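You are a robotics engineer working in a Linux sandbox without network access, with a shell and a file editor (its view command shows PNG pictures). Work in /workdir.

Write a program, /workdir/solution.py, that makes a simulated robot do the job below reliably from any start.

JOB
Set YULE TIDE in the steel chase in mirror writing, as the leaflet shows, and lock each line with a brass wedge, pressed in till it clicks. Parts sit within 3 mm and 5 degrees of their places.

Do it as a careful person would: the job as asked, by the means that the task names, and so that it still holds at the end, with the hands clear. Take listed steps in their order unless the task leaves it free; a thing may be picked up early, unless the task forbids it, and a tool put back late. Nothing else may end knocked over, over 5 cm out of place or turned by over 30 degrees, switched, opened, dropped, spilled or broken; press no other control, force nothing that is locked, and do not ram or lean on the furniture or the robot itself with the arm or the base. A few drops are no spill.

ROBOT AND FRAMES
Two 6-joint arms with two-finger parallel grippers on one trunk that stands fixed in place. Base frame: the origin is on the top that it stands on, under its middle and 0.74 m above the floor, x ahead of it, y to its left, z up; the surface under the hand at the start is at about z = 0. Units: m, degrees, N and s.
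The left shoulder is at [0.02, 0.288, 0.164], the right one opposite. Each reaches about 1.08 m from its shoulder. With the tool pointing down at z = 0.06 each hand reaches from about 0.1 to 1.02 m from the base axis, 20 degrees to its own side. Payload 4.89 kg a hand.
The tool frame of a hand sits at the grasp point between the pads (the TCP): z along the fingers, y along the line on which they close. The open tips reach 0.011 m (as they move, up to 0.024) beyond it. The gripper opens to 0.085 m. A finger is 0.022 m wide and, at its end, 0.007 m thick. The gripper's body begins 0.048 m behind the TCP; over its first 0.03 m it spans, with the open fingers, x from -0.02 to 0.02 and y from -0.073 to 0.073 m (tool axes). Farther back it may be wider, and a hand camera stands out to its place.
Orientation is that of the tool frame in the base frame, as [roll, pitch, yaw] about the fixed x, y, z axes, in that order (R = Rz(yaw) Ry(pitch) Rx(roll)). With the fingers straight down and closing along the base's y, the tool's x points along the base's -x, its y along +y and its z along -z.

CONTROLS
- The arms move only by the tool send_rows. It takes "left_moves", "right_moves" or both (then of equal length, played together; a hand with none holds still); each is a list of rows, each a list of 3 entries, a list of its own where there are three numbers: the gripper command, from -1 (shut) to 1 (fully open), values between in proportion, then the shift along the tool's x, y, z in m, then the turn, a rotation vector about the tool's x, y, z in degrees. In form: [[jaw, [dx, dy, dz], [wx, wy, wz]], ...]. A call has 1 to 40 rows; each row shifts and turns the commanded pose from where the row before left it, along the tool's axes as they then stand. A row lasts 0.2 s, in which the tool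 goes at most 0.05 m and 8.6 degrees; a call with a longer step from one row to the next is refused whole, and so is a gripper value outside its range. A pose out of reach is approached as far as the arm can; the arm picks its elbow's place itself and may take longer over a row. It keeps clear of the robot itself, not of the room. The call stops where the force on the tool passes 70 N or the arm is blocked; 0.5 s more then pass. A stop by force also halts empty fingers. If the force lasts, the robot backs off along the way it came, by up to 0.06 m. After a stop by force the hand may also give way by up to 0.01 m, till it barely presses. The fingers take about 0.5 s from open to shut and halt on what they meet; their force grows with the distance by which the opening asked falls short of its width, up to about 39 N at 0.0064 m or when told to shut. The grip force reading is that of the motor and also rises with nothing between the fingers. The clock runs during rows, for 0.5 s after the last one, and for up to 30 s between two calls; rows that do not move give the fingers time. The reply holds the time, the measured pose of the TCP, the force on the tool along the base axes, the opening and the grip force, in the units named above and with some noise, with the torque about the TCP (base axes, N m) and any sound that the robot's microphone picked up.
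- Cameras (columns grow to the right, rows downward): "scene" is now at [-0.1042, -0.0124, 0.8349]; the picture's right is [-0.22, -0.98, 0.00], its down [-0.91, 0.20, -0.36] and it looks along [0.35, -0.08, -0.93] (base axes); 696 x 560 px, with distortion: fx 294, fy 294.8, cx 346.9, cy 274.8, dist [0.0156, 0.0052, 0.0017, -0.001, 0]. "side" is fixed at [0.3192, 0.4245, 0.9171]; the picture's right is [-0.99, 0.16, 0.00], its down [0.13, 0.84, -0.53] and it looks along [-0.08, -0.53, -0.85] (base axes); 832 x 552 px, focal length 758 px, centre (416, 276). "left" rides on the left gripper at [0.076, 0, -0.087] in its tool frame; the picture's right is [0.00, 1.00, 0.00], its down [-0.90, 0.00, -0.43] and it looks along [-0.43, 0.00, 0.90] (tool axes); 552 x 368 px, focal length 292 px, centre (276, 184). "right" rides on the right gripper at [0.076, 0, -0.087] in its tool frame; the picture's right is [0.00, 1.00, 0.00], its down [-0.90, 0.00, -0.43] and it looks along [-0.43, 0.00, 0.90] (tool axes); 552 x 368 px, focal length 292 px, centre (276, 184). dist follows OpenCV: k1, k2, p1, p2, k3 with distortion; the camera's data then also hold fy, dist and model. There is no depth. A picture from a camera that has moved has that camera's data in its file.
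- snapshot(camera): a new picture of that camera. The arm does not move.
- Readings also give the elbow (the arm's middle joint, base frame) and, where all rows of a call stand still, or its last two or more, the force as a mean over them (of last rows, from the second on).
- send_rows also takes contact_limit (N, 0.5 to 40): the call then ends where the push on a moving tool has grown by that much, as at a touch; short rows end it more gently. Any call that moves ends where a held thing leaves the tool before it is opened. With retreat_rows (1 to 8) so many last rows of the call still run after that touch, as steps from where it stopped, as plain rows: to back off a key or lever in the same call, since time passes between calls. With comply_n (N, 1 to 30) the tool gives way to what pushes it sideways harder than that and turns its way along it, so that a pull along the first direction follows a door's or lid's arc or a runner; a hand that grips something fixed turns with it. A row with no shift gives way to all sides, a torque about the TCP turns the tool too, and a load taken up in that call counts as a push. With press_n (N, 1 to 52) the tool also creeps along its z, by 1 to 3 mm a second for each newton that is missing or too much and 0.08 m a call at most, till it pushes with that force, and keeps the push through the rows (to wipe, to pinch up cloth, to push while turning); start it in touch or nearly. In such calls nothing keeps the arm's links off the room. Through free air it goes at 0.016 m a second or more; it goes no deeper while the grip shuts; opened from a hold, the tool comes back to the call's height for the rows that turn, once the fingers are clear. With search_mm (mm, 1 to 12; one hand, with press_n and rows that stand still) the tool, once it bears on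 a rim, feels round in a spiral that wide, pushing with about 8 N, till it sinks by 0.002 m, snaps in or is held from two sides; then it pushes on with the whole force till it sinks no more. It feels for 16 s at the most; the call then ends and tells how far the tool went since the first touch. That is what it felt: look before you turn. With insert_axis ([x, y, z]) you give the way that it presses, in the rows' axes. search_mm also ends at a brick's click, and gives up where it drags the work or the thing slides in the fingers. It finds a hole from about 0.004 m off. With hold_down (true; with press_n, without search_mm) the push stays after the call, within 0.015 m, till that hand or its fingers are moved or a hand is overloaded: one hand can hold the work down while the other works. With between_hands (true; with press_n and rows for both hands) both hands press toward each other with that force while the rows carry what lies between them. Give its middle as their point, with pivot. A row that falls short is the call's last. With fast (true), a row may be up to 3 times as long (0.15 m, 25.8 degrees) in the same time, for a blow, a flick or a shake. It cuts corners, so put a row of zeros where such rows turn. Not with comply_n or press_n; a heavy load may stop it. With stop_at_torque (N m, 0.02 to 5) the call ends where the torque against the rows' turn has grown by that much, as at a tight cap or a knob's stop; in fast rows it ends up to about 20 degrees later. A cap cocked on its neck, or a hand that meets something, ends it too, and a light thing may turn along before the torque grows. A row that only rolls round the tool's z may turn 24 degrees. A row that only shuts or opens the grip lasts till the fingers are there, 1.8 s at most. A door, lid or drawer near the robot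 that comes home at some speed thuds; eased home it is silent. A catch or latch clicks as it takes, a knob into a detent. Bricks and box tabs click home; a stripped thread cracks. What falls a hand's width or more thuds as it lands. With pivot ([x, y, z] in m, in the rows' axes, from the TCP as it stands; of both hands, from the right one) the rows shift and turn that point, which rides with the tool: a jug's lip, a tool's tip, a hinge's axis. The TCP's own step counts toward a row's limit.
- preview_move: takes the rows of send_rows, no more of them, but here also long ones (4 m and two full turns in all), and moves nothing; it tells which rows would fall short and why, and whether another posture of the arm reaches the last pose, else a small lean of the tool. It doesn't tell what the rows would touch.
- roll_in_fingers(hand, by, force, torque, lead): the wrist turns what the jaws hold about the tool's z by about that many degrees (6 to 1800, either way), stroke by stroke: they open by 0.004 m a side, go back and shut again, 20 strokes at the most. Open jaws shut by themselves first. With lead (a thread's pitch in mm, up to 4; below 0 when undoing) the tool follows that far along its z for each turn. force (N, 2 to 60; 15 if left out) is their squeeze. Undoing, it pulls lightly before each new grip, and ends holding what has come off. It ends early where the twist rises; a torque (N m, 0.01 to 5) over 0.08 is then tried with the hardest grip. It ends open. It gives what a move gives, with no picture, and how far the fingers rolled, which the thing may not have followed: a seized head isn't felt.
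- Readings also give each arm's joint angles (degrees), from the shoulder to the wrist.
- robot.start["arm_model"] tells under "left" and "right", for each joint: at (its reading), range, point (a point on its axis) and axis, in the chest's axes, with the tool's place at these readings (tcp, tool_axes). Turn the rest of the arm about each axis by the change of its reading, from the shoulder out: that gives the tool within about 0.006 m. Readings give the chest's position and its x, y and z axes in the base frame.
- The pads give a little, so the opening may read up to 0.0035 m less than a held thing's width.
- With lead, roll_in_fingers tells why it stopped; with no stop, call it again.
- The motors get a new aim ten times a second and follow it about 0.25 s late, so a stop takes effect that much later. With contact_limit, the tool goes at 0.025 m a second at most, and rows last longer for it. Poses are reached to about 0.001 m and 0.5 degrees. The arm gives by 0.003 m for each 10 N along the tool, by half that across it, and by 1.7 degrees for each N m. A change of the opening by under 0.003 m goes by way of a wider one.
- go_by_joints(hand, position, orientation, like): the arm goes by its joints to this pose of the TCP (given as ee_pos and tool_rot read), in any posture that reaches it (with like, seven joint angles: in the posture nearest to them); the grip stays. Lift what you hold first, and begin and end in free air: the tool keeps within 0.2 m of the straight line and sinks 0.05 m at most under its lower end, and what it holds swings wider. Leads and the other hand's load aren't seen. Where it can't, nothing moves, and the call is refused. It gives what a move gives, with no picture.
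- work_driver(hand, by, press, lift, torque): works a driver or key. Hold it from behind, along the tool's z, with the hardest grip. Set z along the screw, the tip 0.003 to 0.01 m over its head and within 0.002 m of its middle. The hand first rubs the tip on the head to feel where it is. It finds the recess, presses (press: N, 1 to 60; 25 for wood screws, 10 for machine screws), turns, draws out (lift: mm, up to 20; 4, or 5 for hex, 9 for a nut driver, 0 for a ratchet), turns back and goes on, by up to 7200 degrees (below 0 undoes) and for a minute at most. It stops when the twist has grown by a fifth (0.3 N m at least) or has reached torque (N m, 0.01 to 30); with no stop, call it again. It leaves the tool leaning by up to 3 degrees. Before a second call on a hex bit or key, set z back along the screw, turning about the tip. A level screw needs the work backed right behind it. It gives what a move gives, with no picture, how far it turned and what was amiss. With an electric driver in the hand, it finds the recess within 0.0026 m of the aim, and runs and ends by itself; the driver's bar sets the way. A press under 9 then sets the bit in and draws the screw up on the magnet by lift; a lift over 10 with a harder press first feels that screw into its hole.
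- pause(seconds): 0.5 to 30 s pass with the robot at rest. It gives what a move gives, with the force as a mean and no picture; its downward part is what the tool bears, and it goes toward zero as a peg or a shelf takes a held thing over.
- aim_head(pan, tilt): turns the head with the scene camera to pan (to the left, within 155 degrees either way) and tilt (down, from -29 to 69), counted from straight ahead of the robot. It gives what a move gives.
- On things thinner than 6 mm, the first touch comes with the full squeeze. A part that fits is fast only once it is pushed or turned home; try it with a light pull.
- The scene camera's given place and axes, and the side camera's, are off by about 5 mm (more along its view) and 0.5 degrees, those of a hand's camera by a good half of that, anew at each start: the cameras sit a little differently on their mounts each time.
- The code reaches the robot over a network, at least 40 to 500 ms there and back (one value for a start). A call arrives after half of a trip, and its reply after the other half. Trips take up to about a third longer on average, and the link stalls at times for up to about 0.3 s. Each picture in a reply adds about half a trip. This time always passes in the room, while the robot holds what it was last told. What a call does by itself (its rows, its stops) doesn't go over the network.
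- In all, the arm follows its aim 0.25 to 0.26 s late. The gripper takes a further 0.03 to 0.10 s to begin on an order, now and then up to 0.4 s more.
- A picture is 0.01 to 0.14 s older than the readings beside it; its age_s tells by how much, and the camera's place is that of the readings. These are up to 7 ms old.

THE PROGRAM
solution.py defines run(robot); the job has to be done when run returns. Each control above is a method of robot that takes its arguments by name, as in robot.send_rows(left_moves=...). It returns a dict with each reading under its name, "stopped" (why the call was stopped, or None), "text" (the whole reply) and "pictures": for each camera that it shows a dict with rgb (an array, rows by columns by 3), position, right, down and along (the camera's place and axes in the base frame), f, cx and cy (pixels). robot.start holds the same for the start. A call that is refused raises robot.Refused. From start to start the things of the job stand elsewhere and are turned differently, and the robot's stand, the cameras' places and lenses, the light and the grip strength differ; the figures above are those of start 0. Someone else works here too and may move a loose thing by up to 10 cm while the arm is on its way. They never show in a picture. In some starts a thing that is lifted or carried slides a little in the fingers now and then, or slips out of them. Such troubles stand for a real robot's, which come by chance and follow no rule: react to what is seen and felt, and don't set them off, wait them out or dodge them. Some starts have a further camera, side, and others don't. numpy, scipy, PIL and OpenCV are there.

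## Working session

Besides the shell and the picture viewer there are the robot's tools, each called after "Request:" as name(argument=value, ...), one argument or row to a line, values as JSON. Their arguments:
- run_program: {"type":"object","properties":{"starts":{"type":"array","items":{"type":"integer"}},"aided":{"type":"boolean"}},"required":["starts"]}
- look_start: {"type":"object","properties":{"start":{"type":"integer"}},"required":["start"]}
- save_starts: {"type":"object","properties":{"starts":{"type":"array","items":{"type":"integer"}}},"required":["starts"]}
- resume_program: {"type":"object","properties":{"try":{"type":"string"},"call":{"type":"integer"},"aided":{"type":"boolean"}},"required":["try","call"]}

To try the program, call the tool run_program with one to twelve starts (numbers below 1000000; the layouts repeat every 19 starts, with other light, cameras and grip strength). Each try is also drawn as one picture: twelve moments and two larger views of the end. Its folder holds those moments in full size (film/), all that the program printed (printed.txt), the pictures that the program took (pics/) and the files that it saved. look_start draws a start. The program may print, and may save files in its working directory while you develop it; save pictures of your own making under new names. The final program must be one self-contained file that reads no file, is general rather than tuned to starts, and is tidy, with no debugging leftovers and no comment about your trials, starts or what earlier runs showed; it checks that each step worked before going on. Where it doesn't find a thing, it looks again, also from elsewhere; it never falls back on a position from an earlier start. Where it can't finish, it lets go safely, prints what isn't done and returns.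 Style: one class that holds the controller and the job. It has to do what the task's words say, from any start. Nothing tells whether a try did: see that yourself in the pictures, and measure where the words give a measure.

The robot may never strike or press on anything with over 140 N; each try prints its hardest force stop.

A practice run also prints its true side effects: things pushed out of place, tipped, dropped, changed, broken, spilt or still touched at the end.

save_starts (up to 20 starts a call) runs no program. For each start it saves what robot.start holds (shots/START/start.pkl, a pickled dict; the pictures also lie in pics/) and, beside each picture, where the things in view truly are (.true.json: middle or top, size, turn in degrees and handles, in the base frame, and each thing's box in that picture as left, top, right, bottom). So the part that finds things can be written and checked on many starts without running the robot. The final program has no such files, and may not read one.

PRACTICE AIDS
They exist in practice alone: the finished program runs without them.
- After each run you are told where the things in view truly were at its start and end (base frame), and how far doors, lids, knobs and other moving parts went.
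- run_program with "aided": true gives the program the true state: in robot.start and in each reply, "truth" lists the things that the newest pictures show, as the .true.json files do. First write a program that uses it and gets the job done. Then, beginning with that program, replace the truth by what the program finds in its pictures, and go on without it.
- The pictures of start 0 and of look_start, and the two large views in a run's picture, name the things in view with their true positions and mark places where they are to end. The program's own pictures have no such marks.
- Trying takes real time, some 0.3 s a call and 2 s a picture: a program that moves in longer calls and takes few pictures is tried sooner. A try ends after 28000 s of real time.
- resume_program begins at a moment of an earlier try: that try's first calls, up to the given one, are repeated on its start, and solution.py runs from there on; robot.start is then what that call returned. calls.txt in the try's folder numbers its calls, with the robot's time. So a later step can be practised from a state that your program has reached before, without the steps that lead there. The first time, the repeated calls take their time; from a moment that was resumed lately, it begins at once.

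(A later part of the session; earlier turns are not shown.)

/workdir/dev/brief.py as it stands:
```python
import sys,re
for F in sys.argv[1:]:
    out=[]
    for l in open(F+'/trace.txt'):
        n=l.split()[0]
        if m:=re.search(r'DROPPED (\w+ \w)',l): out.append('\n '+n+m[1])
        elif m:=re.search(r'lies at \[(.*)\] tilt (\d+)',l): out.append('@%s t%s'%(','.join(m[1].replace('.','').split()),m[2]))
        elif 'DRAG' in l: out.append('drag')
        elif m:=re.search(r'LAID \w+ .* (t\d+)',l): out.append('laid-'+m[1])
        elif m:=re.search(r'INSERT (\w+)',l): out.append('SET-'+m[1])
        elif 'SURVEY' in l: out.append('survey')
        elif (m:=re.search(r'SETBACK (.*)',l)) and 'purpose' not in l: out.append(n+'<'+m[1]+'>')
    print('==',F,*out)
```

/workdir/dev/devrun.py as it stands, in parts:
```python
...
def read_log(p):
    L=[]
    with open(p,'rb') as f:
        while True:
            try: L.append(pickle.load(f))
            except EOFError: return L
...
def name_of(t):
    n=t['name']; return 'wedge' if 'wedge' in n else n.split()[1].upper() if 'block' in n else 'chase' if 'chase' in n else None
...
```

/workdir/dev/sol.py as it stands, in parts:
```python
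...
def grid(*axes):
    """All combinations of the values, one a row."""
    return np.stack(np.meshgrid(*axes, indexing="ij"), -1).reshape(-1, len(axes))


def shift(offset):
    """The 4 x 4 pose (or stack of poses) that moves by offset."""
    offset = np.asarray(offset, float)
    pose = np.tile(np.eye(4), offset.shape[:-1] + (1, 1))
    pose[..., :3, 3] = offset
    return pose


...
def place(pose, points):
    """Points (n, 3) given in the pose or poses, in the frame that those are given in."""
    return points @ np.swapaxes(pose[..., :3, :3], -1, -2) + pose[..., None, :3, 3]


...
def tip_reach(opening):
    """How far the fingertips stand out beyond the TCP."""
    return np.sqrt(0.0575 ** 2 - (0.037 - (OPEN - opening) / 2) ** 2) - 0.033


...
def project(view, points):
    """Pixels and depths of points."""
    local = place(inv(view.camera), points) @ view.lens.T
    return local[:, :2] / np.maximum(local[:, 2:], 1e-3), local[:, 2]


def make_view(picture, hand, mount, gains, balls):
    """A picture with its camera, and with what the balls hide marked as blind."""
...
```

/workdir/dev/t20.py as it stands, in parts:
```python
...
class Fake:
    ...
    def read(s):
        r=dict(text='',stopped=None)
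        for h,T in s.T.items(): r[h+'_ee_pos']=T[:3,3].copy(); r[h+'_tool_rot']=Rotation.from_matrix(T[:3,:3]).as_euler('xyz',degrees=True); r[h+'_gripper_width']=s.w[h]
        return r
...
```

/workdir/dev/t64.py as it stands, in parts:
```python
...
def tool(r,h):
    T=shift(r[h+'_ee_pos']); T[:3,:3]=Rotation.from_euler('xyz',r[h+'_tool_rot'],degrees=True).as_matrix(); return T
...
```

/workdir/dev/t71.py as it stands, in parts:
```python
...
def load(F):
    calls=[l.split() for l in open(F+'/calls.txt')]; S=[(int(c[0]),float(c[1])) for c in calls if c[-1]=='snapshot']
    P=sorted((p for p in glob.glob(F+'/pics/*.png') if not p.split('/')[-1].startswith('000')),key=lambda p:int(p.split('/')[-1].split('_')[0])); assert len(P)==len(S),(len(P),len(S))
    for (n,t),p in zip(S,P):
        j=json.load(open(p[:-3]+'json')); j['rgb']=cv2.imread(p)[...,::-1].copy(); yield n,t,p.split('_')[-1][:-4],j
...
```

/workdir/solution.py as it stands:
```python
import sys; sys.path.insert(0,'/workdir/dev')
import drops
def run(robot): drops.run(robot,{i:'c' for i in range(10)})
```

Request:
run_program(
  starts=[229,228,232,226],
  aided=true,
)

```text
start 229: the program ran to its end; ended at 2180 s after 1606 calls; force stops 0; side effects: none; picture: runs/032_start229/film.png
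truly, at the start (base frame, m): letter y block middle [0.443, 0.052, 0.021], turned 94.0 degrees; letter u block middle [0.127, -0.086, 0.012], turned -178.0 degrees; letter l block middle [0.225, 0.346, 0.021], turned 142.0 degrees; letter e block middle [0.29, -0.022, 0.021], turned 1.0 degrees; letter t block middle [0.152, 0.007, 0.012], turned 41.0 degrees; letter i block middle [0.328, 0.215, 0.021], turned -91.0 degrees; letter d block middle [0.184, 0.192, 0.012], turned 112.0 degrees; letter e block middle [0.464, 0.145, 0.021], turned -115.0 degrees; brass wedge middle [0.282, -0.131, 0.019], turned 91.0 degrees; brass wedge middle [0.2, 0.078, 0.015], turned -120.0 degrees; red t-shirt middle [0.45, 0.529, 0.039]; white shirt tray middle [0.455, 0.525, 0.025], turned -90.0 degrees; type leaflet middle [0.625, 0.105, 0.133], turned -90.0 degrees; letter v block middle [0.45, -0.125, 0.021], turned -85.0 degrees; letter f block middle [0.37, -0.045, 0.021], turned -87.0 degrees; letter p block middle [0.28, 0.255, 0.021], turned -96.0 degrees
truly, at the end (base frame, m): letter y block middle [0.354, 0.055, 0.024], turned -90.0 degrees; letter u block middle [0.354, 0.087, 0.024], turned -90.0 degrees; letter l block middle [0.354, 0.115, 0.024], turned -90.0 degrees; letter e block middle [0.286, 0.135, 0.024], turned -91.0 degrees; letter t block middle [0.286, 0.059, 0.024], turned -90.0 degrees; letter i block middle [0.286, 0.081, 0.024], turned -90.0 degrees; letter d block middle [0.286, 0.104, 0.024], turned -90.0 degrees; letter e block middle [0.354, 0.14, 0.024], turned -90.0 degrees; brass wedge middle [0.286, 0.158, 0.022], turned -90.0 degrees; brass wedge middle [0.354, 0.163, 0.022], turned 90.0 degrees; blue t-shirt middle [0.459, -0.31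, 0.038]; red t-shirt middle [0.45, 0.529, 0.039]; grey shirt tray middle [0.455, -0.315, 0.025], turned -90.0 degrees; white shirt tray middle [0.455, 0.525, 0.025], turned -90.0 degrees; letter v block middle [0.45, -0.125, 0.021], turned -85.0 degrees; letter p block middle [0.28, 0.255, 0.021], turned -96.0 degrees
Setback: let fall on purpose.
Setback: let fall on purpose.
Setback: let fall on purpose.
Setback: let fall on purpose.
Setback: the wedge slipped out of the fingers.
Setback: let fall on purpose.
Setback: let fall on purpose.
Setback: the T slipped out of the fingers.
Setback: let fall on purpose.
Setback: let fall on purpose.
Setback: the fingers missed the E.
Setback: let fall on purpose.
Setback: let fall on purpose.
Both lines are set and locked.
calls 1606 clock 2179.7 real 1220 cpu 138

start 228: the program ran to its end; ended at 3262 s after 1955 calls; force stops 0; side effects: none; picture: runs/032_start228/film.png
truly, at the start (base frame, m): letter y block middle [0.149, 0.223, 0.017], turned 54.0 degrees; letter u block middle [0.287, -0.31, 0.021], turned -177.0 degrees; letter l block middle [0.15, -0.062, 0.017], turned -93.0 degrees; letter e block middle [0.219, -0.287, 0.021], turned -126.0 degrees; letter t block middle [0.42, -0.107, 0.021], turned -5.0 degrees; letter i block middle [0.148, 0.035, 0.016], turned 47.0 degrees; letter d block middle [0.398, 0.088, 0.021], turned 54.0 degrees; letter e block middle [0.078, 0.111, 0.012], turned 127.0 degrees; brass wedge middle [0.239, -0.412, 0.01], turned -171.0 degrees; brass wedge middle [0.129, -0.197, 0.01], turned 91.0 degrees; type leaflet middle [0.578, 0.007, 0.133], turned -89.0 degrees; blue t-shirt middle [0.409, -0.459, 0.038]; letter v block middle [0.4,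 -0.275, 0.021], turned -85.0 degrees; grey shirt tray middle [0.405, -0.465, 0.025], turned -90.0 degrees; letter f block middle [0.32, -0.195, 0.021], turned -87.0 degrees; type project board middle [0.315, -0.045, 0.005], turned -90.0 degrees
truly, at the end (base frame, m): letter y block middle [0.304, -0.095, 0.024], turned -90.0 degrees; letter u block middle [0.304, -0.063, 0.024], turned -90.0 degrees; letter l block middle [0.304, -0.035, 0.024], turned -90.0 degrees; letter e block middle [0.304, -0.01, 0.024], turned -90.0 degrees; letter t block middle [0.236, -0.091, 0.024], turned -90.0 degrees; letter i block middle [0.236, -0.069, 0.024], turned 90.0 degrees; letter d block middle [0.236, -0.045, 0.024], turned -90.0 degrees; letter e block middle [0.236, -0.015, 0.024], turned -90.0 degrees; brass wedge middle [0.304, 0.013, 0.022], turned 90.0 degrees; brass wedge middle [0.236, 0.008, 0.022], turned -90.0 degrees; red t-shirt middle [0.4, 0.379, 0.039]; blue t-shirt middle [0.409, -0.459, 0.038]; grey shirt tray middle [0.405, -0.465, 0.025], turned -90.0 degrees; white shirt tray middle [0.405, 0.375, 0.025], turned -90.0 degrees; letter v block middle [0.4, -0.275, 0.021], turned -85.0 degrees; letter f block middle [0.32, -0.195, 0.021], turned -87.0 degrees
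Setback: let fall on purpose.
Setback: let fall on purpose.
Setback: let fall on purpose.
Setback: let fall on purpose.
Setback: the fingers missed the E.
Setback: the E slipped out of the fingers.
Setback: let fall on purpose.
Setback: let fall on purpose.
Setback: let fall on purpose.
Setback: let fall on purpose.
Setback: the D slipped out of the fingers.
Setback: let fall on purpose.
Setback: the wedge slipped out of the fingers.
Setback: the wedge slipped out of the fingers.
Both lines are set and locked.
calls 1955 clock 3262.1 real 1725 cpu 197

start 232: the program ran to its end; ended at 3365 s after 1944 calls; force stops 1, the hardest at 70 N; side effects: none; picture: runs/032_start232/film.png
truly, at the start (base frame, m): letter y block middle [0.244, 0.228, 0.021], turned -108.0 degrees; letter u block middle [0.161, -0.123, 0.021], turned -63.0 degrees; letter l block middle [0.116, -0.017, 0.021], turned -22.0 degrees; letter e block middle [0.374, 0.089, 0.021], turned -25.0 degrees; letter t block middle [0.094, -0.201, 0.012], turned 5.0 degrees; letter i block middle [0.107, 0.041, 0.018], turned 104.0 degrees; letter d block middle [0.422, 0.28, 0.019], turned 65.0 degrees; letter e block middle [0.356, 0.177, 0.021], turned -120.0 degrees; brass wedge middle [0.106, -0.105, 0.01], turned 3.0 degrees; brass wedge middle [0.325, -0.304, 0.008], turned -90.0 degrees; type leaflet middle [0.525, 0.005, 0.133], turned -90.0 degrees; red t-shirt middle [0.35, 0.429, 0.039]; letter v block middle [0.35, -0.225, 0.021], turned -85.0 degrees; white shirt tray middle [0.355, 0.425, 0.025], turned -90.0 degrees; letter f block middle [0.27, -0.145, 0.021], turned -87.0 degrees; type project board middle [0.265, 0.005, 0.005], turned -90.0 degrees
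truly, at the end (base frame, m): letter y block middle [0.253, -0.044, 0.024], turned -90.0 degrees; letter u block middle [0.253, -0.013, 0.024], turned -90.0 degrees; letter l block middle [0.253, 0.015, 0.024], turned -90.0 degrees; letter e block middle [0.185, 0.035, 0.024], turned -90.0 degrees; letter t block middle [0.186, -0.041, 0.024], turned -90.0 degrees; letter i block middle [0.185, -0.019, 0.024], turned 90.0 degrees; letter d block middle [0.185, 0.004, 0.024], turned -90.0 degrees; letter e block middle [0.253, 0.04, 0.024], turned -90.0 degrees; brass wedge middle [0.253, 0.063, 0.022], turned 91.0 degrees; brass wedge middle [0.185, 0.058, 0.022], turned 90.0 degrees; red t-shirt middle [0.35, 0.429, 0.039]; blue t-shirt middle [0.359, -0.41, 0.038]; white shirt tray middle [0.355, 0.425, 0.025], turned -90.0 degrees; grey shirt tray middle [0.355, -0.416, 0.025], turned -90.0 degrees; letter v block middle [0.35, -0.225, 0.021], turned -85.0 degrees; letter f block middle [0.27, -0.145, 0.021], turned -87.0 degrees
Setback: the Y slipped out of the fingers.
Setback: let fall on purpose.
Setback: let fall on purpose.
Setback: the fingers missed the U.
Setback: let fall on purpose.
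Setback: let fall on purpose.
Setback: let fall on purpose.
Setback: the fingers met something at the wedge.
Setback: the fingers met something at the I.
Setback: there is no way to take the wedge.
Setback: the fingers met something at the I.
Setback: let fall on purpose.
Setback: let fall on purpose.
Setback: the D slipped out of the fingers.
Setback: let fall on purpose.
Setback: the fingers missed the D.
Setback: let fall on purpose.
Setback: let fall on purpose.
Both lines are set and locked.
calls 1944 clock 3365.3 real 1814 cpu 245

start 226: the program ran to its end; ended at 2106 s after 1422 calls; force stops 0; side effects: none; picture: runs/032_start226/film.png
truly, at the start (base frame, m): letter y block middle [0.115, 0.159, 0.012], turned -25.0 degrees; letter u block middle [0.198, -0.304, 0.021], turned 68.0 degrees; letter l block middle [0.078, 0.071, 0.012], turned -137.0 degrees; letter e block middle [0.335, -0.328, 0.021], turned 141.0 degrees; letter t block middle [0.431, 0.04, 0.021], turned 62.0 degrees; letter i block middle [0.287, 0.215, 0.021], turned 57.0 degrees; letter d block middle [0.385, -0.033, 0.021], turned 158.0 degrees; letter e block middle [0.387, 0.17, 0.021], turned 131.0 degrees; brass wedge middle [0.448, -0.134, 0.019], turned 163.0 degrees; brass wedge middle [0.237, -0.192, 0.019], turned 13.0 degrees; type leaflet middle [0.575, -0.045, 0.133], turned -90.0 degrees; letter v block middle [0.4, -0.275, 0.021], turned -85.0 degrees; red t-shirt middle [0.4, 0.379, 0.039]; letter f block middle [0.32, -0.195, 0.021], turned -87.0 degrees; white shirt tray middle [0.405, 0.375, 0.025], turned -90.0 degrees; type project board middle [0.315, -0.045, 0.005], turned -90.0 degrees
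truly, at the end (base frame, m): letter y block middle [0.304, -0.095, 0.024], turned -90.0 degrees; letter u block middle [0.304, -0.063, 0.024], turned -90.0 degrees; letter l block middle [0.304, -0.036, 0.024], turned -90.0 degrees; letter e block middle [0.236, -0.015, 0.024], turned -90.0 degrees; letter t block middle [0.236, -0.091, 0.024], turned -90.0 degrees; letter i block middle [0.236, -0.07, 0.024], turned 90.0 degrees; letter d block middle [0.236, -0.046, 0.024], turned -90.0 degrees; letter e block middle [0.304, -0.01, 0.024], turned -90.0 degrees; brass wedge middle [0.304, 0.012, 0.022], turned 90.0 degrees; brass wedge middle [0.236, 0.007, 0.022], turned 90.0 degrees; blue t-shirt middle [0.409, -0.46, 0.038]; red t-shirt middle [0.4, 0.379, 0.039]; grey shirt tray middle [0.405, -0.465, 0.025], turned -90.0 degrees; white shirt tray middle [0.405, 0.375, 0.025], turned -90.0 degrees; letter v block middle [0.4, -0.275, 0.021], turned -85.0 degrees; letter f block middle [0.32, -0.195, 0.021], turned -87.0 degrees
Setback: let fall on purpose.
Setback: let fall on purpose.
Setback: the fingers missed the U.
Setback: the U slipped out of the fingers.
Setback: let fall on purpose.
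Setback: let fall on purpose.
Setback: let fall on purpose.
Setback: let fall on purpose.
Setback: let fall on purpose.
Setback: let fall on purpose.
Setback: let fall on purpose.
Setback: let fall on purpose.
Both lines are set and locked.
calls 1422 clock 2106.1 real 1150 cpu 129
```

```bash
cd /workdir; cp dev/sol.py solution.py; python dev/brief.py runs/032*; grep -n "stopped:" runs/032_start232/trace.txt | cut -c1-170
```

```text
== runs/032_start226 survey 
 [175]Y c @-7,-3,6 t16 laid-t0 SET-Y 
 [301]U c @-8,-1,5 t15 [347]<the fingers missed the U> [384]<the U slipped out of the fingers> survey laid-t0 SET-U 
 [604]L c @-21,1,6 t90 laid-t0 SET-L 
 [731]E c @-3,1,5 t13 laid-t0 SET-E 
 [847]wedge c @-0,0,2 t0 
 [909]T c @-3,0,1 t0 SET-T 
 [994]I c @-9,2,6 t16 laid-t0 SET-I 
 [1110]D c @-2,1,6 t16 laid-t0 SET-D laid-t0 
 [1255]E c @-5,2,6 t16 laid-t0 SET-E 
 [1376]wedge c @-0,-1,2 t0
== runs/032_start228 survey 
 [178]Y c @-7,1,6 t16 laid-t0 SET-Y 
 [300]U c @-2,-1,6 t16 laid-t0 SET-U 
 [424]L c @-3,2,1 t0 SET-L 
 [517]E c @-5,1,6 t16 [561]<the fingers missed the E> [602]<the E slipped out of the fingers> survey SET-E 
 [786]wedge c @-1,-0,8 t26 laid-t0 SET-wedge 
 [907]T c @-1,-1,5 t13 laid-t0 SET-T 
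 [1033]I c @-3,-0,6 t16 laid-t0 SET-I 
 [1160]D c @-4,-1,6 t16 [1201]<the D slipped out of the fingers> survey laid-t0 SET-D 
 [1418]E c @0,-4,6 t17 laid-t0 SET-E [1539]<the wedge slipped out of the fingers> survey laid-t90 [1727]<the wedge slipped out of the fingers> survey laid-t0 SET-wedge
== runs/032_start229 survey 
 [170]Y c @-3,1,1 t0 SET-Y 
 [263]U c @-5,0,6 t16 laid-t0 SET-U 
 [379]L c @-4,-0,6 t15 laid-t0 SET-L 
 [499]E c @-15,-1,5 t13 laid-t0 SET-E [615]<the wedge slipped out of the fingers> survey 
 [746]wedge c @-0,-0,2 t0 
 [801]T c @-3,-0,5 t15 [844]<the T slipped out of the fingers> survey laid-t0 SET-T 
 [1058]I c @-6,-1,6 t15 laid-t0 SET-I 
 [1163]D c @-7,-0,6 t15 laid-t0 SET-D [1271]<the fingers missed the E> survey 
 [1416]E c @-6,-2,5 t10 SET-E 
 [1505]wedge c @-0,-0,5 t15 laid-t0 SET-wedge
== runs/032_start232 survey [164]<the Y slipped out of the fingers> survey laid-t90 laid-t0 
 [373]Y c @-6,1,1 t0 SET-Y 
 [458]U c @-8,1,6 t16 [499]<the fingers missed the U> laid-t0 SET-U 
 [616]L c @-6,1,6 t16 laid-t0 SET-L 
 [728]E c @-3,-0,1 t0 SET-E 
 [827]wedge c @-52,14,-4 t90 [864]<the fingers met something at the wedge> [902]<the fingers met something at the I> drag [923]<there is no way to take the wedge> [957]<the fingers met something at the I> laid-t0 SET-wedge 
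 [1079]T c @-6,1,5 t15 laid-t0 SET-T laid-t0 
 [1233]I c @-6,-1,6 t15 laid-t0 SET-I [1357]<the D slipped out of the fingers> survey 
 [1494]D c @-4,2,6 t15 [1535]<the fingers missed the D> laid-t0 SET-D 
 [1659]E c @-4,0,1 t0 SET-E laid-t90 laid-t0 
 [1836]wedge c @1,-3,6 t16 laid-t0 SET-wedge
6:[164] stopped: stopped in row 3 (left hand): the held thing left the tool; the commanded pose is now the measured one
39:[418] stopped: stopped in row 3 (right hand): it sank and bears again, or is held from two sides; the commanded pose is now t
55:[499] stopped: stopped in row 1 (right hand): the force on the tool passed its limit at 70 N (the readings are from after the
112:[786] stopped: stopped in row 3 (left hand): it sank and bears again, or is held from two sides; the commanded pose is now th
218:[1357] stopped: stopped in row 3 (left hand): the held thing left the tool; the commanded pose is now the measured one
250:[1620] stopped: stopped in row 3 (right hand): it sank and bears again, or is held from two sides; the commanded pose is now t
```

```bash
cd /workdir; sed -n '44,66p;115,160p' runs/032_start232/trace.txt | cut -c1-190; echo; grep -h -B3 "SETBACK the fingers missed the [UED]" runs/032*/trace.txt | cut -c1-170;  grep -h "  way .*shift" runs/032*/trace.txt | cut -d' ' -f5- | tr '\n' ';'
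```

```text
[439]   way U right c0.9 SET lean0 ax1 sp14
[446]     confirm U q0.87 d [ 1.1 -0.5  0. ] [ 0.  0. -0.] 
[458] DROPPED U c
[463]   lies at [-8.  1.  6.] tilt 16 yaw -97.0
[463] SETBACK let fall on purpose
[472]   identify 2 U t16 q0.74 sure [ 0.254 -0.006  0.029] {} | true U t16 err [-1.  -1.1  0.1] dyaw 0.6
[478]   identify 3 U t16 q0.67 sure [ 0.254 -0.006  0.029] {} | true U t16 err [-1.3 -0.6 -0. ] dyaw 0.5
[482]   identify 4 U t16 q0.66 sure [ 0.254 -0.006  0.029] {} | true U t16 err [-1.1 -0.6 -0. ] dyaw 0.6
[488]   identify 5 U t17 q0.70 sure [ 0.254 -0.006  0.029] {} | true U t16 err [-1.2 -0.6 -0.1] dyaw 0.2
[488]   way U right c14.0 shift lean17 ax1 sp14
[493]     confirm U q0.78 d [ 0.1 -0.9  0.3] [-0.  -0.1 -0.2] 
[499] stopped: stopped in row 1 (right hand): the force on the tool passed its limit at 70 N (the readings are from after the
[499] SETBACK the fingers missed the U
[510]   identify 2 U t15 q0.74 sure [ 0.252 -0.006  0.028] {} | true U t16 err [-1.5 -1.4 -0.8] dyaw -0.9
[516]   identify 3 U t16 q0.71 sure [ 0.253 -0.006  0.028] {} | true U t16 err [-1.4 -1.3 -0.6] dyaw -1.9
[520]   identify 4 U t16 q0.70 sure [ 0.253 -0.006  0.028] {} | true U t16 err [-1.  -0.9 -1.4] dyaw -1.6
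[526]   identify 5 U t16 q0.70 sure [ 0.253 -0.006  0.028] {} | true U t16 err [-1.  -0.7 -1.2] dyaw -1.1
[526]   way U right c14.4 shift lean16 ax1 sp14
[531]     confirm U q0.78 d [ 0.4 -0.2  0. ] [0.  0.2 0.7] 
[544] LAID U [ 0.36  -0.006  0.02 ] t0 lean0
[555]   identify 2 U t0 q0.80 sure [ 0.358 -0.006  0.02 ] {} | true U t0 err [-2.   0.  -0.5] dyaw -0.3
[555]   way U left c0.3 SET lean0 ax1 sp14
[560]     confirm U q0.84 d [-1.   0.9  0. ] [0.  0.  0.2] 
[796]     follow_chase chase q0.98 d [-0.3 -0.5  0. ] [0.  0.  0.2] 
[796]     is_seated E q0.74 d [-2.1 -0.9  0. ] [0.  0.  0.1] 
[807]   identify 2 wedge t8 q0.92 sure [ 0.106 -0.105  0.011] {} | true wedge t0 err [ 0.1 -0.2  1.1] dyaw -0.2
[812]   identify 3 wedge t8 q0.93 sure [ 0.106 -0.106  0.01 ] {} | true wedge t0 err [ 0.2 -1.  -0.1] dyaw -0.4
[812]   way wedge right c2.4 SET lean8 ax1 sp14
[817]     confirm wedge q0.78 d [-1.5  0.2  0.2] [ 0.  -0.   0.3] 
[827] DROPPED wedge c
[832]   lies at [-52.  14.  -4.] tilt 90 yaw 82.0
[832] SETBACK let fall on purpose
[842]   identify 2 wedge t38 q0.73 sure [0.266 0.115 0.019] {'I': 0.89} | true wedge t90 err [-0.7  1.2  2.2] dyaw -1.2
[846]   identify 3 wedge t90 q0.60 unsure [0.266 0.113 0.017] {'I': 0.96} | true wedge t90 err [-1.2 -0.9  0. ] dyaw -2.5
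[850]   identify 4 wedge t90 q0.59 unsure [0.266 0.114 0.017] {'I': 0.97} | true wedge t90 err [-0.9 -0.2  0. ] dyaw -1.6
[854]   identify 5 wedge t90 q0.60 unsure [0.266 0.114 0.017] {'I': 0.94} | true wedge t90 err [-1.  -0.2  0. ] dyaw -1.6
[854]   way wedge left c16.3 shift lean30 ax1 sp14
[859]     confirm wedge q0.51 d [0.  0.2 1.3] [-1.9  0.   0. ] 
[864] SETBACK the fingers met something at the wedge
[874]   identify 2 I t90 q0.79 unsure [0.266 0.112 0.016] {'E': 0.93, 'wedge': 0.97, 'D': 0.92, 'T': 0.93} | true wedge t90 err [-1.2 -2.  -1. ] dyaw -0.9
[880]   identify 3 I t90 q0.70 sure [0.266 0.112 0.016] {'E': 0.8, 'wedge': 0.9, 'D': 0.87, 'T': 0.88} | true wedge t90 err [-1.2 -2.2 -1. ] dyaw -0.7
[884]   identify 4 I t95 q0.72 sure [0.266 0.114 0.015] {'E': 0.91, 'wedge': 0.85, 'T': 0.89, 'D': 0.9} | true wedge t90 err [-1.   0.1 -1.7] dyaw 5.2
[890]   identify 5 I t95 q0.65 sure [0.266 0.114 0.016] {'E': 0.9, 'wedge': 0.91, 'T': 0.9} | true wedge t90 err [-0.9  0.  -1.4] dyaw 5.8
[890]   way I right c18.0 shift lean55 ax1 sp14
[897]     confirm I q0.83 d [ 0.   0.2 -0.1] [0.2 0.  0. ] 
[902] SETBACK the fingers met something at the I
[912]   identify 2 wedge t98 q0.76 unsure [ 0.323 -0.305  0.009] {'I': 0.95} | true wedge t90 err [-2.  -0.9  0.7] dyaw 7.5
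[917]   identify 3 wedge t90 q0.79 sure [ 0.323 -0.306  0.008] {'I': 0.82} | true wedge t90 err [-1.7 -2.   0. ] dyaw -0.4
[923]   identify 4 wedge t90 q0.81 sure [ 0.323 -0.306  0.008] {} | true wedge t90 err [-1.6 -1.8  0. ] dyaw -0.1
[923] DRAG wedge [ 0.3234 -0.3058  0.008 ] y [-1.  0.  0.] z [-0. -1.  0.]
[923] SETBACK there is no way to take the wedge
[933]   identify 2 wedge t83 q0.75 sure [0.266 0.112 0.024] {'I': 0.92} | true wedge t90 err [-0.8 -2.3  7. ] dyaw 70.2
[939]   identify 3 I t85 q0.70 sure [0.266 0.111 0.017] {'E': 0.86, 'wedge': 0.82} | true wedge t90 err [-1.5 -3.4 -0.3] dyaw -0.7
[943]   identify 4 I t95 q0.71 sure [0.266 0.114 0.016] {'E': 0.92, 'wedge': 0.89, 'D': 0.88, 'T': 0.91} | true wedge t90 err [-0.9 -0.5 -0.7] dyaw 6.1
[947]   identify 5 I t90 q0.63 sure [0.266 0.114 0.016] {'wedge': 0.87, 'E': 0.81} | true wedge t90 err [-0.8  0.1 -1. ] dyaw -1.2
[947]   way I left c15.9 shift lean30 ax1 sp14
[952]     confirm I q0.49 d [ 0.  -0.1 -0.4] [-0.6 -0.  -0. ] 
[957] SETBACK the fingers met something at the I
[967]   identify 2 wedge t96 q0.71 unsure [0.267 0.114 0.021] {'I': 0.97} | true wedge t90 err [-0.1 -0.4  4. ] dyaw 64.1
[973]   identify 3 I t90 q0.68 unsure [0.266 0.112 0.016] {'E': 0.85, 'wedge': 0.98, 'D': 0.81} | true wedge t90 err [-1.  -1.6 -1. ] dyaw -0.9
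[977]   identify 4 I t94 q0.69 sure [0.266 0.115 0.015] {'E': 0.84, 'wedge': 0.9, 'T': 0.81} | true wedge t90 err [-0.7  0.8 -2. ] dyaw 9.4
[983]   identify 5 wedge t90 q0.58 unsure [0.266 0.114 0.017] {'I': 0.92} | true wedge t90 err [-0.7 -0.4  0. ] dyaw -1.2
[983]   way wedge left c18.3 shift lean50 ax1 sp14
[988]     confirm wedge q0.75 d [ 0.  -0.3 -1.1] [0.2 0.  0. ] 
[1001] LAID wedge [0.27  0.156 0.018] t0 lean40
[1010]   identify 2 wedge t0 q0.76 sure [0.27  0.157 0.018] {} | true wedge t0 err [-0.2  0.5 -0.5] dyaw -0.1
[1010]   way wedge left c0.2 SET lean0 ax1 sp14
[1015]     confirm wedge q0.46 d [ 0.1 -0.2  0. ] [ 0.   0.  -0.3] 
[1022] INSERT wedge left clock 1741

[336]   identify 5 U t15 q0.74 sure [ 0.304 -0.057  0.028] {} | true U t15 err [ 0.6 -1.1 -0.5] dyaw -0.4
[336]   way U left c14.4 shift lean15 ax1 sp14
[341]     confirm U q0.81 d [-0.  -0.3  0.1] [0.  0.1 0.5] 
[347] SETBACK the fingers missed the U
--
[550]   identify 5 E t16 q0.60 unsure [ 0.304 -0.004  0.028] {'F': 0.85} | true E t16 err [-0.8  0.6 -0.9] dyaw -0.6
[550]   way E right c14.3 shift lean16 ax1 sp14
[555]     confirm E q0.78 d [ 1.  -0.2  0. ] [0.  0.2 0.8] 
[561] SETBACK the fingers missed the E
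--
[1260]   identify 2 E t0 q0.89 sure [ 0.289 -0.021  0.02 ] {} | true E t0 err [-1.   1.2 -0.5] dyaw 0.2
[1260]   way E left c1.5 SET lean0 ax1 sp8
[1265]     confirm E q0.92 d [ 0.9 -0.2  0. ] [0.  0.  0.2] 
[1271] SETBACK the fingers missed the E
--
[488]   way U right c14.0 shift lean17 ax1 sp14
[493]     confirm U q0.78 d [ 0.1 -0.9  0.3] [-0.  -0.1 -0.2] 
[499] stopped: stopped in row 1 (right hand): the force on the tool passed its limit at 70 N (the readings are from after the
[499] SETBACK the fingers missed the U
--
[1524]   identify 5 D t16 q0.73 sure [0.185 0.008 0.029] {} | true D t15 err [-0.3 -0.3 -0.3] dyaw -0.4
[1524]   way D left c14.3 shift lean16 ax1 sp14
[1529]     confirm D q0.84 d [ 0.2  0.3 -0.1] [-0.  -0.1 -0.3] 
[1535] SETBACK the fingers missed the D
Y right c10.4 shift lean6 ax0 sp14;U left c14.4 shift lean15 ax1 sp14;U right c14.1 shift lean15 ax1 sp14;U right c13.2 shift lean17 ax1 sp14;L left c17.0 shift lean32 ax1 sp14;E right c13.1 shift lean13 ax1 sp14;I right c15.4 shift lean17 ax1 sp14;D left c14.5 shift lean16 ax1 sp14;E right c10.1 shift lean0 ax0 sp14;E right c13.9 shift lean16 ax1 sp14;Y right c10.2 shift lean5 ax0 sp14;U left c14.0 shift lean16 ax1 sp14;E right c14.3 shift lean16 ax1 sp14;E right c13.7 shift lean15 ax1 sp14;wedge right c11.8 shift lean0 ax1 sp14;T right c10.3 shift lean3 ax0 sp14;I right c14.5 shift lean14 ax1 sp14;D left c14.2 shift lean16 ax1 sp14;D right c11.3 shift lean24 ax0 sp14;E right c14.3 shift lean17 ax1 sp14;wedge right c20.2 shift lean0 ax2 sp14;wedge left^ c18.8 shift lean30 ax1 sp14;wedge left^ c20.0 shift lean50 ax1 sp14;U left c14.1 shift lean16 ax1 sp14;L left c13.8 shift lean15 ax1 sp14;E left c13.2 shift lean14 ax0 sp8;T left c10.3 shift lean6 ax0 sp14;T left c10.5 shift lean3 ax0 sp14;I left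 c15.5 shift lean16 ax1 sp14;D left c14.0 shift lean15 ax1 sp14;wedge left c17.0 shift lean14 ax1 sp14;Y left c21.2 shift lean40 ax1 sp14;Y left c11.6 shift lean40 ax1 sp14;U right c14.0 shift lean17 ax1 sp14;U right c14.4 shift lean16 ax1 sp14;L left c14.3 shift lean15 ax1 sp14;wedge left c16.3 shift lean30 ax1 sp14;I right c18.0 shift lean55 ax1 sp14;I left c15.9 shift lean30 ax1 sp14;wedge left c18.3 shift lean50 ax1 sp14;T left c10.3 shift lean6 ax0 sp14;I right c10.8 shift lean6 ax0 sp14;I right c15.3 shift lean15 ax1 sp14;D left c14.3 shift lean16 ax1 sp14;D left c13.5 shift lean14 ax1 sp14;wedge right c24.1 shift lean13 ax1 sp14;wedge left^ c19.2 shift lean30 ax1 sp14;wedge left c17.7 shift lean15 ax1 sp14;
```

```bash
cd /workdir/dev; export OMP_NUM_THREADS=1 OPENBLAS_NUM_THREADS=1; cat > t75.py <<'E'
from t64 import *
for F in sorted(glob.glob('../runs/032*')):
    L=read_log(F+'/calls.pkl'); txt=open(F+'/trace.txt').read(); chase=pickle.load(open(F+'/room1.pkl','rb'))[2]
    for m in re.finditer(r'\[(\d+)\]   way ([A-Z]) (\w+) c\S+ shift lean(1[2-9]) ax1',txt):
        n,h=int(m[1]),m[3]
        k=next(k for k in range(n+3,n+30) if L[k][0]=='send_rows' and (mv:=L[k][1].get(h+'_moves')) and mv[0][0]==-1)
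        tr=[e[2]['truth'] for e in L[:k] if e[0]=='snapshot'][-1]; T0=tool(L[k-1][2],h)
        t=min([t for t in tr if name_of(t)==m[2]],key=lambda t:norm(t['centre']-T0[:3,3]))
        out=[]
        for j in(k-1,k):
            r=L[j][2]; T=tool(r,h); w=r[h+'_gripper_width']; tips=place(T@shift(tip_reach(w)*Z),grid([-0.011,0.011],[-w/2-0.0075,-w/2,w/2,w/2+0.0075],[0]))
            out.append('w%.1f low %.1f F%s%s'%(w*1e3,tips[:,2].min()*1e3,np.round(r[h+'_wrist_force']),' STOP' if r['stopped'] else ''))
        print(F[-3:],k,m[2],*out,'obj',(place(inv(T0@shift(tip_reach(0.042)*Z)),np.array([t['centre']]))[0]*1e3).round(1),'MISSED' if '[%d] SETBACK'%k in txt else '')
E
python t75.py
```

```text
226 347 U w56.0 low 27.8 F[-0. -0.  0.] w34.0 low 30.1 F[-5.  2.  9.] obj [4.7 1.4 6.6] MISSED
226 383 U w56.0 low 25.2 F[ 0.  0. -0.] w42.2 low 24.9 F[ 0.  0. -1.] obj [-6.3  0.4  4.3] 
226 522 U w56.0 low 27.2 F[-1.  1.  1.] w42.1 low 27.0 F[ 1.  1. -0.] obj [5.4 0.8 5.6] 
226 769 E w56.2 low 27.2 F[-1. -0. -0.] w42.0 low 26.7 F[ 0. -1. -0.] obj [1.3 0.1 5.2] 
226 1033 I w56.0 low 23.8 F[-1. -1. -0.] w41.9 low 23.6 F[ 0. -0.  0.] obj [-0.1 -0.3  2.8] 
226 1150 D w55.7 low 25.8 F[ 0. -0.  1.] w42.3 low 25.6 F[ 1. -0. -0.] obj [-5.9  0.3  4.5] 
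226 1295 E w55.7 low 25.2 F[ 1. -1. -0.] w42.0 low 24.8 F[-0. -0. -0.] obj [ 2.8 -0.7  4.2] 
228 340 U w56.2 low 26.5 F[-0.  0. -0.] w42.0 low 26.2 F[ 0. -0.  1.] obj [ 5.  -0.5  4.8] 
228 561 E w56.1 low 26.2 F[ 0. -0. -0.] w33.9 low 29.9 F[-2. -4. 10.] obj [-0.4  1.8  5.4] MISSED
228 599 E w56.0 low 26.5 F[-0. -0.  0.] w42.2 low 26.1 F[-0.  2.  1.] obj [ 3.2 -0.7  5.5] 
228 1073 I w56.1 low 24.1 F[-0. -0.  0.] w42.2 low 23.7 F[-0.  1.  0.] obj [ 3.9 -3.3  0.5] 
228 1200 D w56.1 low 24.6 F[-0. -0.  1.] w42.0 low 24.4 F[-1. -1.  0.] obj [-3.5 -1.1  2.9] 
228 1458 E w56.0 low 24.9 F[1. 0. 0.] w42.0 low 24.8 F[-0.  1.  0.] obj [ 4.5 -0.9  3.8] 
229 299 U w55.9 low 26.3 F[0. 0. 0.] w41.6 low 25.9 F[-1.  0. -1.] obj [-5.3  0.6  5. ] 
229 422 L w56.0 low 25.4 F[-0.  0.  0.] w42.0 low 25.0 F[-0.  0.  0.] obj [-2.8 -0.1  3.4] 
229 1092 I w56.0 low 23.2 F[-0. -1.  0.] w42.2 low 22.7 F[ 0.  0. -0.] obj [ 0.5 -0.1  1.9] 
229 1199 D w56.0 low 25.0 F[-0.  1. -0.] w42.2 low 24.6 F[-0.  1.  1.] obj [-6.8 -0.2  3. ] 
232 499 U w56.1 low 26.4 F[ 0. -0. -1.] w33.9 low 29.7 F[ 0. -1. -0.] STOP obj [ 5.  -2.1  6.1] MISSED
232 537 U w55.9 low 24.2 F[ 0.  0. -0.] w42.5 low 24.2 F[6. 1. 2.] obj [-6.9 -2.   3.3] 
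232 656 L w56.0 low 25.7 F[ 0. -0.  0.] w42.3 low 25.5 F[3. 1. 1.] obj [-2.7  2.   4.7] 
232 1273 I w55.9 low 23.5 F[ 0.  1. -0.] w42.2 low 23.1 F[-0.  0. -0.] obj [ 0.4 -0.9  1.3] 
232 1535 D w55.9 low 26.9 F[-0.  0.  0.] w38.0 low 28.1 F[-3.  1.  6.] obj [ 7.1 -0.5  5.9] MISSED
232 1573 D w55.9 low 27.0 F[ 0. -1.  0.] w38.1 low 29.6 F[ 6.  1. 10.] obj [-5.7  2.2  5.9] 
```

```bash
cd /workdir/dev; export OMP_NUM_THREADS=1 OPENBLAS_NUM_THREADS=1; cat t29.py | head -30; ls ../runs/032_start232; cat > t76.py <<'E'
from t64 import *
F='../runs/032_start232'; L=read_log(F+'/calls.pkl'); ims=[]
for n,spot in((850,(0.266,0.114,0.017)),(859,(0.266,0.114,0.017)),(897,(0.266,0.114,0.017)),(952,(0.266,0.114,0.017)),(908,(0.323,-0.306,0.008)),(912,(0.323,-0.306,0.008)),(917,(0.323,-0.306,0.008)),(923,(0.323,-0.306,0.008))):
    while L[n][0]!='snapshot': n-=1
    p=list(L[n][2]['pictures'].values())[0]; v=make_view(p,'left',np.eye(4),np.ones(3),np.zeros((1,4))); px=project(v,np.array([spot]))[0][0]
    ims.append(cv2.resize(cv2.getRectSubPix(p['rgb'],(260,260),tuple(map(float,px))),None,fx=1.5,fy=1.5,interpolation=cv2.INTER_CUBIC))
cv2.imwrite('../tmp/m.png',np.vstack([np.hstack(ims[:4]),np.hstack(ims[4:])])[...,::-1])
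for n,h in((864,'left'),(902,'right'),(957,'left')):
    for j in(n-2,n-1,n):
        r=L[j][2]; T=tool(r,h); w=r[h+'_gripper_width']; tips=place(T@shift(tip_reach(w)*Z),grid([-0.011,0.011],[-w/2-0.0075,w/2+0.0075],[0]))
        print(j,T[:3,3],T[:3,2].round(2),T[:3,1].round(2),r[h+'_wrist_force'],r[h+'_ft_torque'],str(r['stopped'])[:70])
    print((tips*1e3).round().tolist())
E
python t76.py; grep SURVEY ../runs/032_start232/trace.txt | cut -c1-420; sed -n 256,285p ../runs/032_start232/trace.txt | cut -c1-170
```

```text
# why is there no way to take a part
from lib import *
class Fake:
    Refused=KeyError
    def __init__(s):
        s.T={h:shift([0.5,0.25*SIDE[h],0.31])@pointing_down(0) for h in SIDE}; s.w=dict.fromkeys(SIDE,OPEN); s.start=s.read(); s.n=0; s.rows=0; s.hold=0
    def read(s):
        r=dict(text='',stopped=None)
        for h,T in s.T.items(): r[h+'_ee_pos']=T[:3,3].copy(); r[h+'_tool_rot']=Rotation.from_matrix(T[:3,:3]).as_euler('xyz',degrees=True); r[h+'_gripper_width']=s.w[h]
        return r
    def send_rows(s,**kw):
        s.n+=1
        for h in SIDE:
            for j,d,w in kw.get(h+'_moves',[]):
                assert norm(d)<=0.05 and norm(w)<=8.6
                s.T[h]=s.T[h]@shift(d)@turn(w); s.w[h]=max((j+1)/2*OPEN,s.hold); s.rows+=1
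        return s.read()
    def preview_move(s,**kw): return dict(text='every row is in reach')
    def pause(s,**kw): return s.read()
def setup(s):
    R,parts,chase=pickle.load(open(f'../tmp/map{s}.pkl' if isinstance(s,int) else s,'rb'))[:3]
    f=Fake(); t=Typesetter(f); t.room=R; t.chase=chase; t.loose=parts
    t.park_both()
    return f,t
if __name__=='__main__':
    f,t=setup(int(sys.argv[1]) if sys.argv[1].isdigit() else sys.argv[1]); xy=np.array(sys.argv[2:4],float)/1e3
    part=min(t.loose,key=lambda p:norm(p.pose[:2,3]-xy)); print(part.name,part.pose[:3,3],tilt_of(part.pose),'parks',[p[:3,3].round(2) for p in t.parks.values()],t.room.low,t.room.high)
    for axis,width in enumerate(2*SHAPES[part.name].half):
        g,hold=shifting_grasps(part.name,axis); c=resting_costs(part.name,g,gripping_balls(width,width+0.014))
        ok=(hold>0.35)&(c<np.inf)&(lean_of(part.pose@g)<MOST_LEAN); T=part.pose@g[ok]
calls.pkl
calls.txt
film
film.png
pics
printed.txt
room1.pkl
room2.pkl
room3.pkl
solution.py
trace.txt
862 [0.2631 0.1013 0.0666] [ 0.09  0.49 -0.87] [-0.99  0.17 -0.  ] [0.7, 0.7, -0.8] [-0.01, 0.01, -0.02] None
863 [0.2632 0.1004 0.0673] [ 0.09  0.49 -0.87] [-0.99  0.17 -0.  ] [1.2, -0.6, -0.3] [0.03, 0.0, -0.01] None
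864 [0.2653 0.1002 0.0441] [ 0.09  0.49 -0.87] [-0.99  0.17 -0.  ] [-0.5, -0.1, 1.1] [-0.02, -0.04, -0.01] stopped in row 15 (left hand): the force on the tool changed by as muc
[[304.0, 113.0, 32.0], [234.0, 125.0, 32.0], [300.0, 95.0, 21.0], [231.0, 107.0, 21.0]]
900 [0.2679 0.1299 0.0627] [-0.12 -0.81 -0.58] [-0.99  0.15 -0.  ] [0.6, -0.3, 0.2] [0.01, 0.02, 0.0] None
901 [0.268  0.1299 0.0627] [-0.12 -0.81 -0.58] [-0.99  0.15 -0.  ] [0.1, 0.4, -0.1] [0.0, 0.03, 0.02] None
902 [0.2683 0.1295 0.0524] [-0.12 -0.81 -0.58] [-0.99  0.16 -0.01] [-0.5, -1.1, 0.1] [0.0, -0.03, -0.02] stopped in row 8 (right hand): the force on the tool changed by as muc
[[302.0, 114.0, 32.0], [232.0, 125.0, 32.0], [300.0, 102.0, 50.0], [230.0, 113.0, 50.0]]
955 [0.2678 0.1262 0.0641] [-0.08 -0.49 -0.87] [ 0.99 -0.16 -0.  ] [-0.5, 0.9, 1.0] [0.03, 0.01, -0.02] None
956 [0.2678 0.1262 0.0641] [-0.08 -0.49 -0.87] [ 0.99 -0.16 -0.  ] [-0.2, 0.3, -0.8] [-0.04, -0.01, 0.0] None
957 [0.2672 0.1261 0.0547] [-0.08 -0.49 -0.87] [ 0.99 -0.16 -0.  ] [0.0, 0.4, 1.4] [-0.06, -0.06, -0.02] stopped in row 7 (left hand): the force on the tool changed by as much
[[229.0, 113.0, 43.0], [299.0, 101.0, 43.0], [232.0, 131.0, 32.0], [302.0, 120.0, 32.0]]
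[142] SURVEY 1 cpu 14 chase [0.2191 0.0048] -90.09 V(349,-226 t0 q0.89) U(160,-124 t0 q0.81) Y(243,228 t0 q0.84) E(355,177 t0 q0.75) F(269,-146 t0 q0.76) E(373,89 t0 q0.69) P(179,155 t0 q0.69) D(420,280 t22 q0.65) L(115,-18 t0 q0.73) T(93,-202 t0 q0.64) I(106,41 t21 q0.70) wedge(105,-106 t0 q0.73) wedge(324,-306 t90 q0.59)
[270] SURVEY 2 cpu 15 chase [0.2191 0.0048] -90.09 V(349,-226 t0 q0.88) E(355,177 t0 q0.72) U(160,-124 t0 q0.73) E(373,89 t0 q0.71) F(269,-146 t0 q0.75) D(420,280 t21 q0.68) T(93,-202 t0 q0.71) P(176,153 t0 q0.67) L(116,-18 t0 q0.70) Y(210,176 t180 q0.84) wedge(105,-107 t10 q0.69) I(107,41 t22 q0.56) wedge(324,-302 t14 q0.54) I(275,-299 t100 q0.47)
[1463] SURVEY 3 cpu 10 chase [0.2173 0.0041] -89.89 V(349,-226 t0 q0.85) E(314,125 t0 q0.74) F(269,-146 t0 q0.77) P(176,153 t0 q0.70) D(476,301 t0 q0.56) wedge(324,-305 t98 q0.71)
[1642]   way E left c0.3 SET lean0 ax1 sp14
[1647]     confirm E q0.81 d [-0.4  0.8  0. ] [ 0.   0.  -0.2] 
[1659] DROPPED E c
[1664]   lies at [-4.  0.  1.] tilt 0 yaw -90.0
[1664] SETBACK let fall on purpose
[1672]   identify 2 E t0 q0.74 sure [0.184 0.04  0.024] {'F': 0.8} | true E t0 err [-0.6  1.3 -0.5] dyaw 0.0
[1678]   identify 3 E t0 q0.69 sure [0.184 0.04  0.024] {'F': 0.81} | true E t0 err [-0.7  1.  -0.5] dyaw 0.4
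[1682]   identify 4 E t0 q0.61 unsure [0.184 0.04  0.024] {'F': 0.84} | true E t0 err [-0.7  0.6 -0.5] dyaw 0.6
[1688]   identify 5 E t0 q0.64 sure [0.184 0.04  0.024] {'F': 0.81} | true E t0 err [-0.8  0.6 -0.5] dyaw 0.4
[1688]   way E left c2.4 SET lean0 ax1 sp14
[1693]     confirm E q0.81 d [0.4 0.2 0. ] [0. 0. 0.] 
[1700] INSERT E left clock 2914
[1704]     follow_chase chase q0.99 d [-0.2 -0.6  0. ] [0.  0.  0.4] 
[1712]      feel False [-7.6  0.5  0.2] [-0.1  0.   0.1] [-0.8, 0.3, 0.1] 
[1714]      feel False [-5.4  0.6  2.5] [-0.4 -0.1  0.1] [-3.8, -0.3, -0.6] 
[1715]      feel False [0.1 0.5 2.1] [-0.1  0.1  0.2] [-0.1, 1.0, 0.3] 
[1724]     follow_chase chase q1.05 d [ 0.1 -1.   0. ] [0.  0.  0.1] 
[1733]   identify 2 wedge t99 q0.78 sure [ 0.323 -0.305  0.009] {} | true wedge t90 err [-1.9 -0.7  0.9] dyaw 8.7
[1737]   identify 3 wedge t98 q0.77 sure [ 0.323 -0.305  0.009] {} | true wedge t90 err [-1.8 -1.   0.5] dyaw -0.6
[1743]   identify 4 wedge t97 q0.82 sure [ 0.323 -0.305  0.008] {} | true wedge t90 err [-1.6 -1.   0. ] dyaw 1.1
[1743]   way wedge right c24.1 shift lean13 ax1 sp14
[1748]     confirm wedge q0.84 d [ 0.   0.5 -0.1] [-0.7 -0.  -0.1] 
[1762] LAID wedge [ 0.252 -0.24   0.017] t90 lean20
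[1771]   identify 2 wedge t90 q0.70 sure [ 0.25  -0.241  0.017] {} | true wedge t90 err [-1.3 -0.8  0. ] dyaw -2.0
[1775]   identify 3 wedge t90 q0.68 sure [ 0.25  -0.241  0.017] {} | true wedge t90 err [-1.2 -1.1  0. ] dyaw -2.0
[1779]   identify 4 wedge t90 q0.77 sure [ 0.25  -0.241  0.017] {} | true wedge t90 err [-1.  -1.2  0. ] dyaw -2.1
[1783]   identify 5 wedge t90 q0.73 sure [ 0.25  -0.241  0.017] {} | true wedge t90 err [-1.  -1.1  0. ] dyaw -1.9
[1783]   way wedge left^ c19.2 shift lean30 ax1 sp14
[1794]     confirm wedge q0.53 d [ 0.  -0.1 -2.9] [-0.7  0.   0. ] 
[1807] LAID wedge [0.27  0.156 0.018] t0 lean60
```

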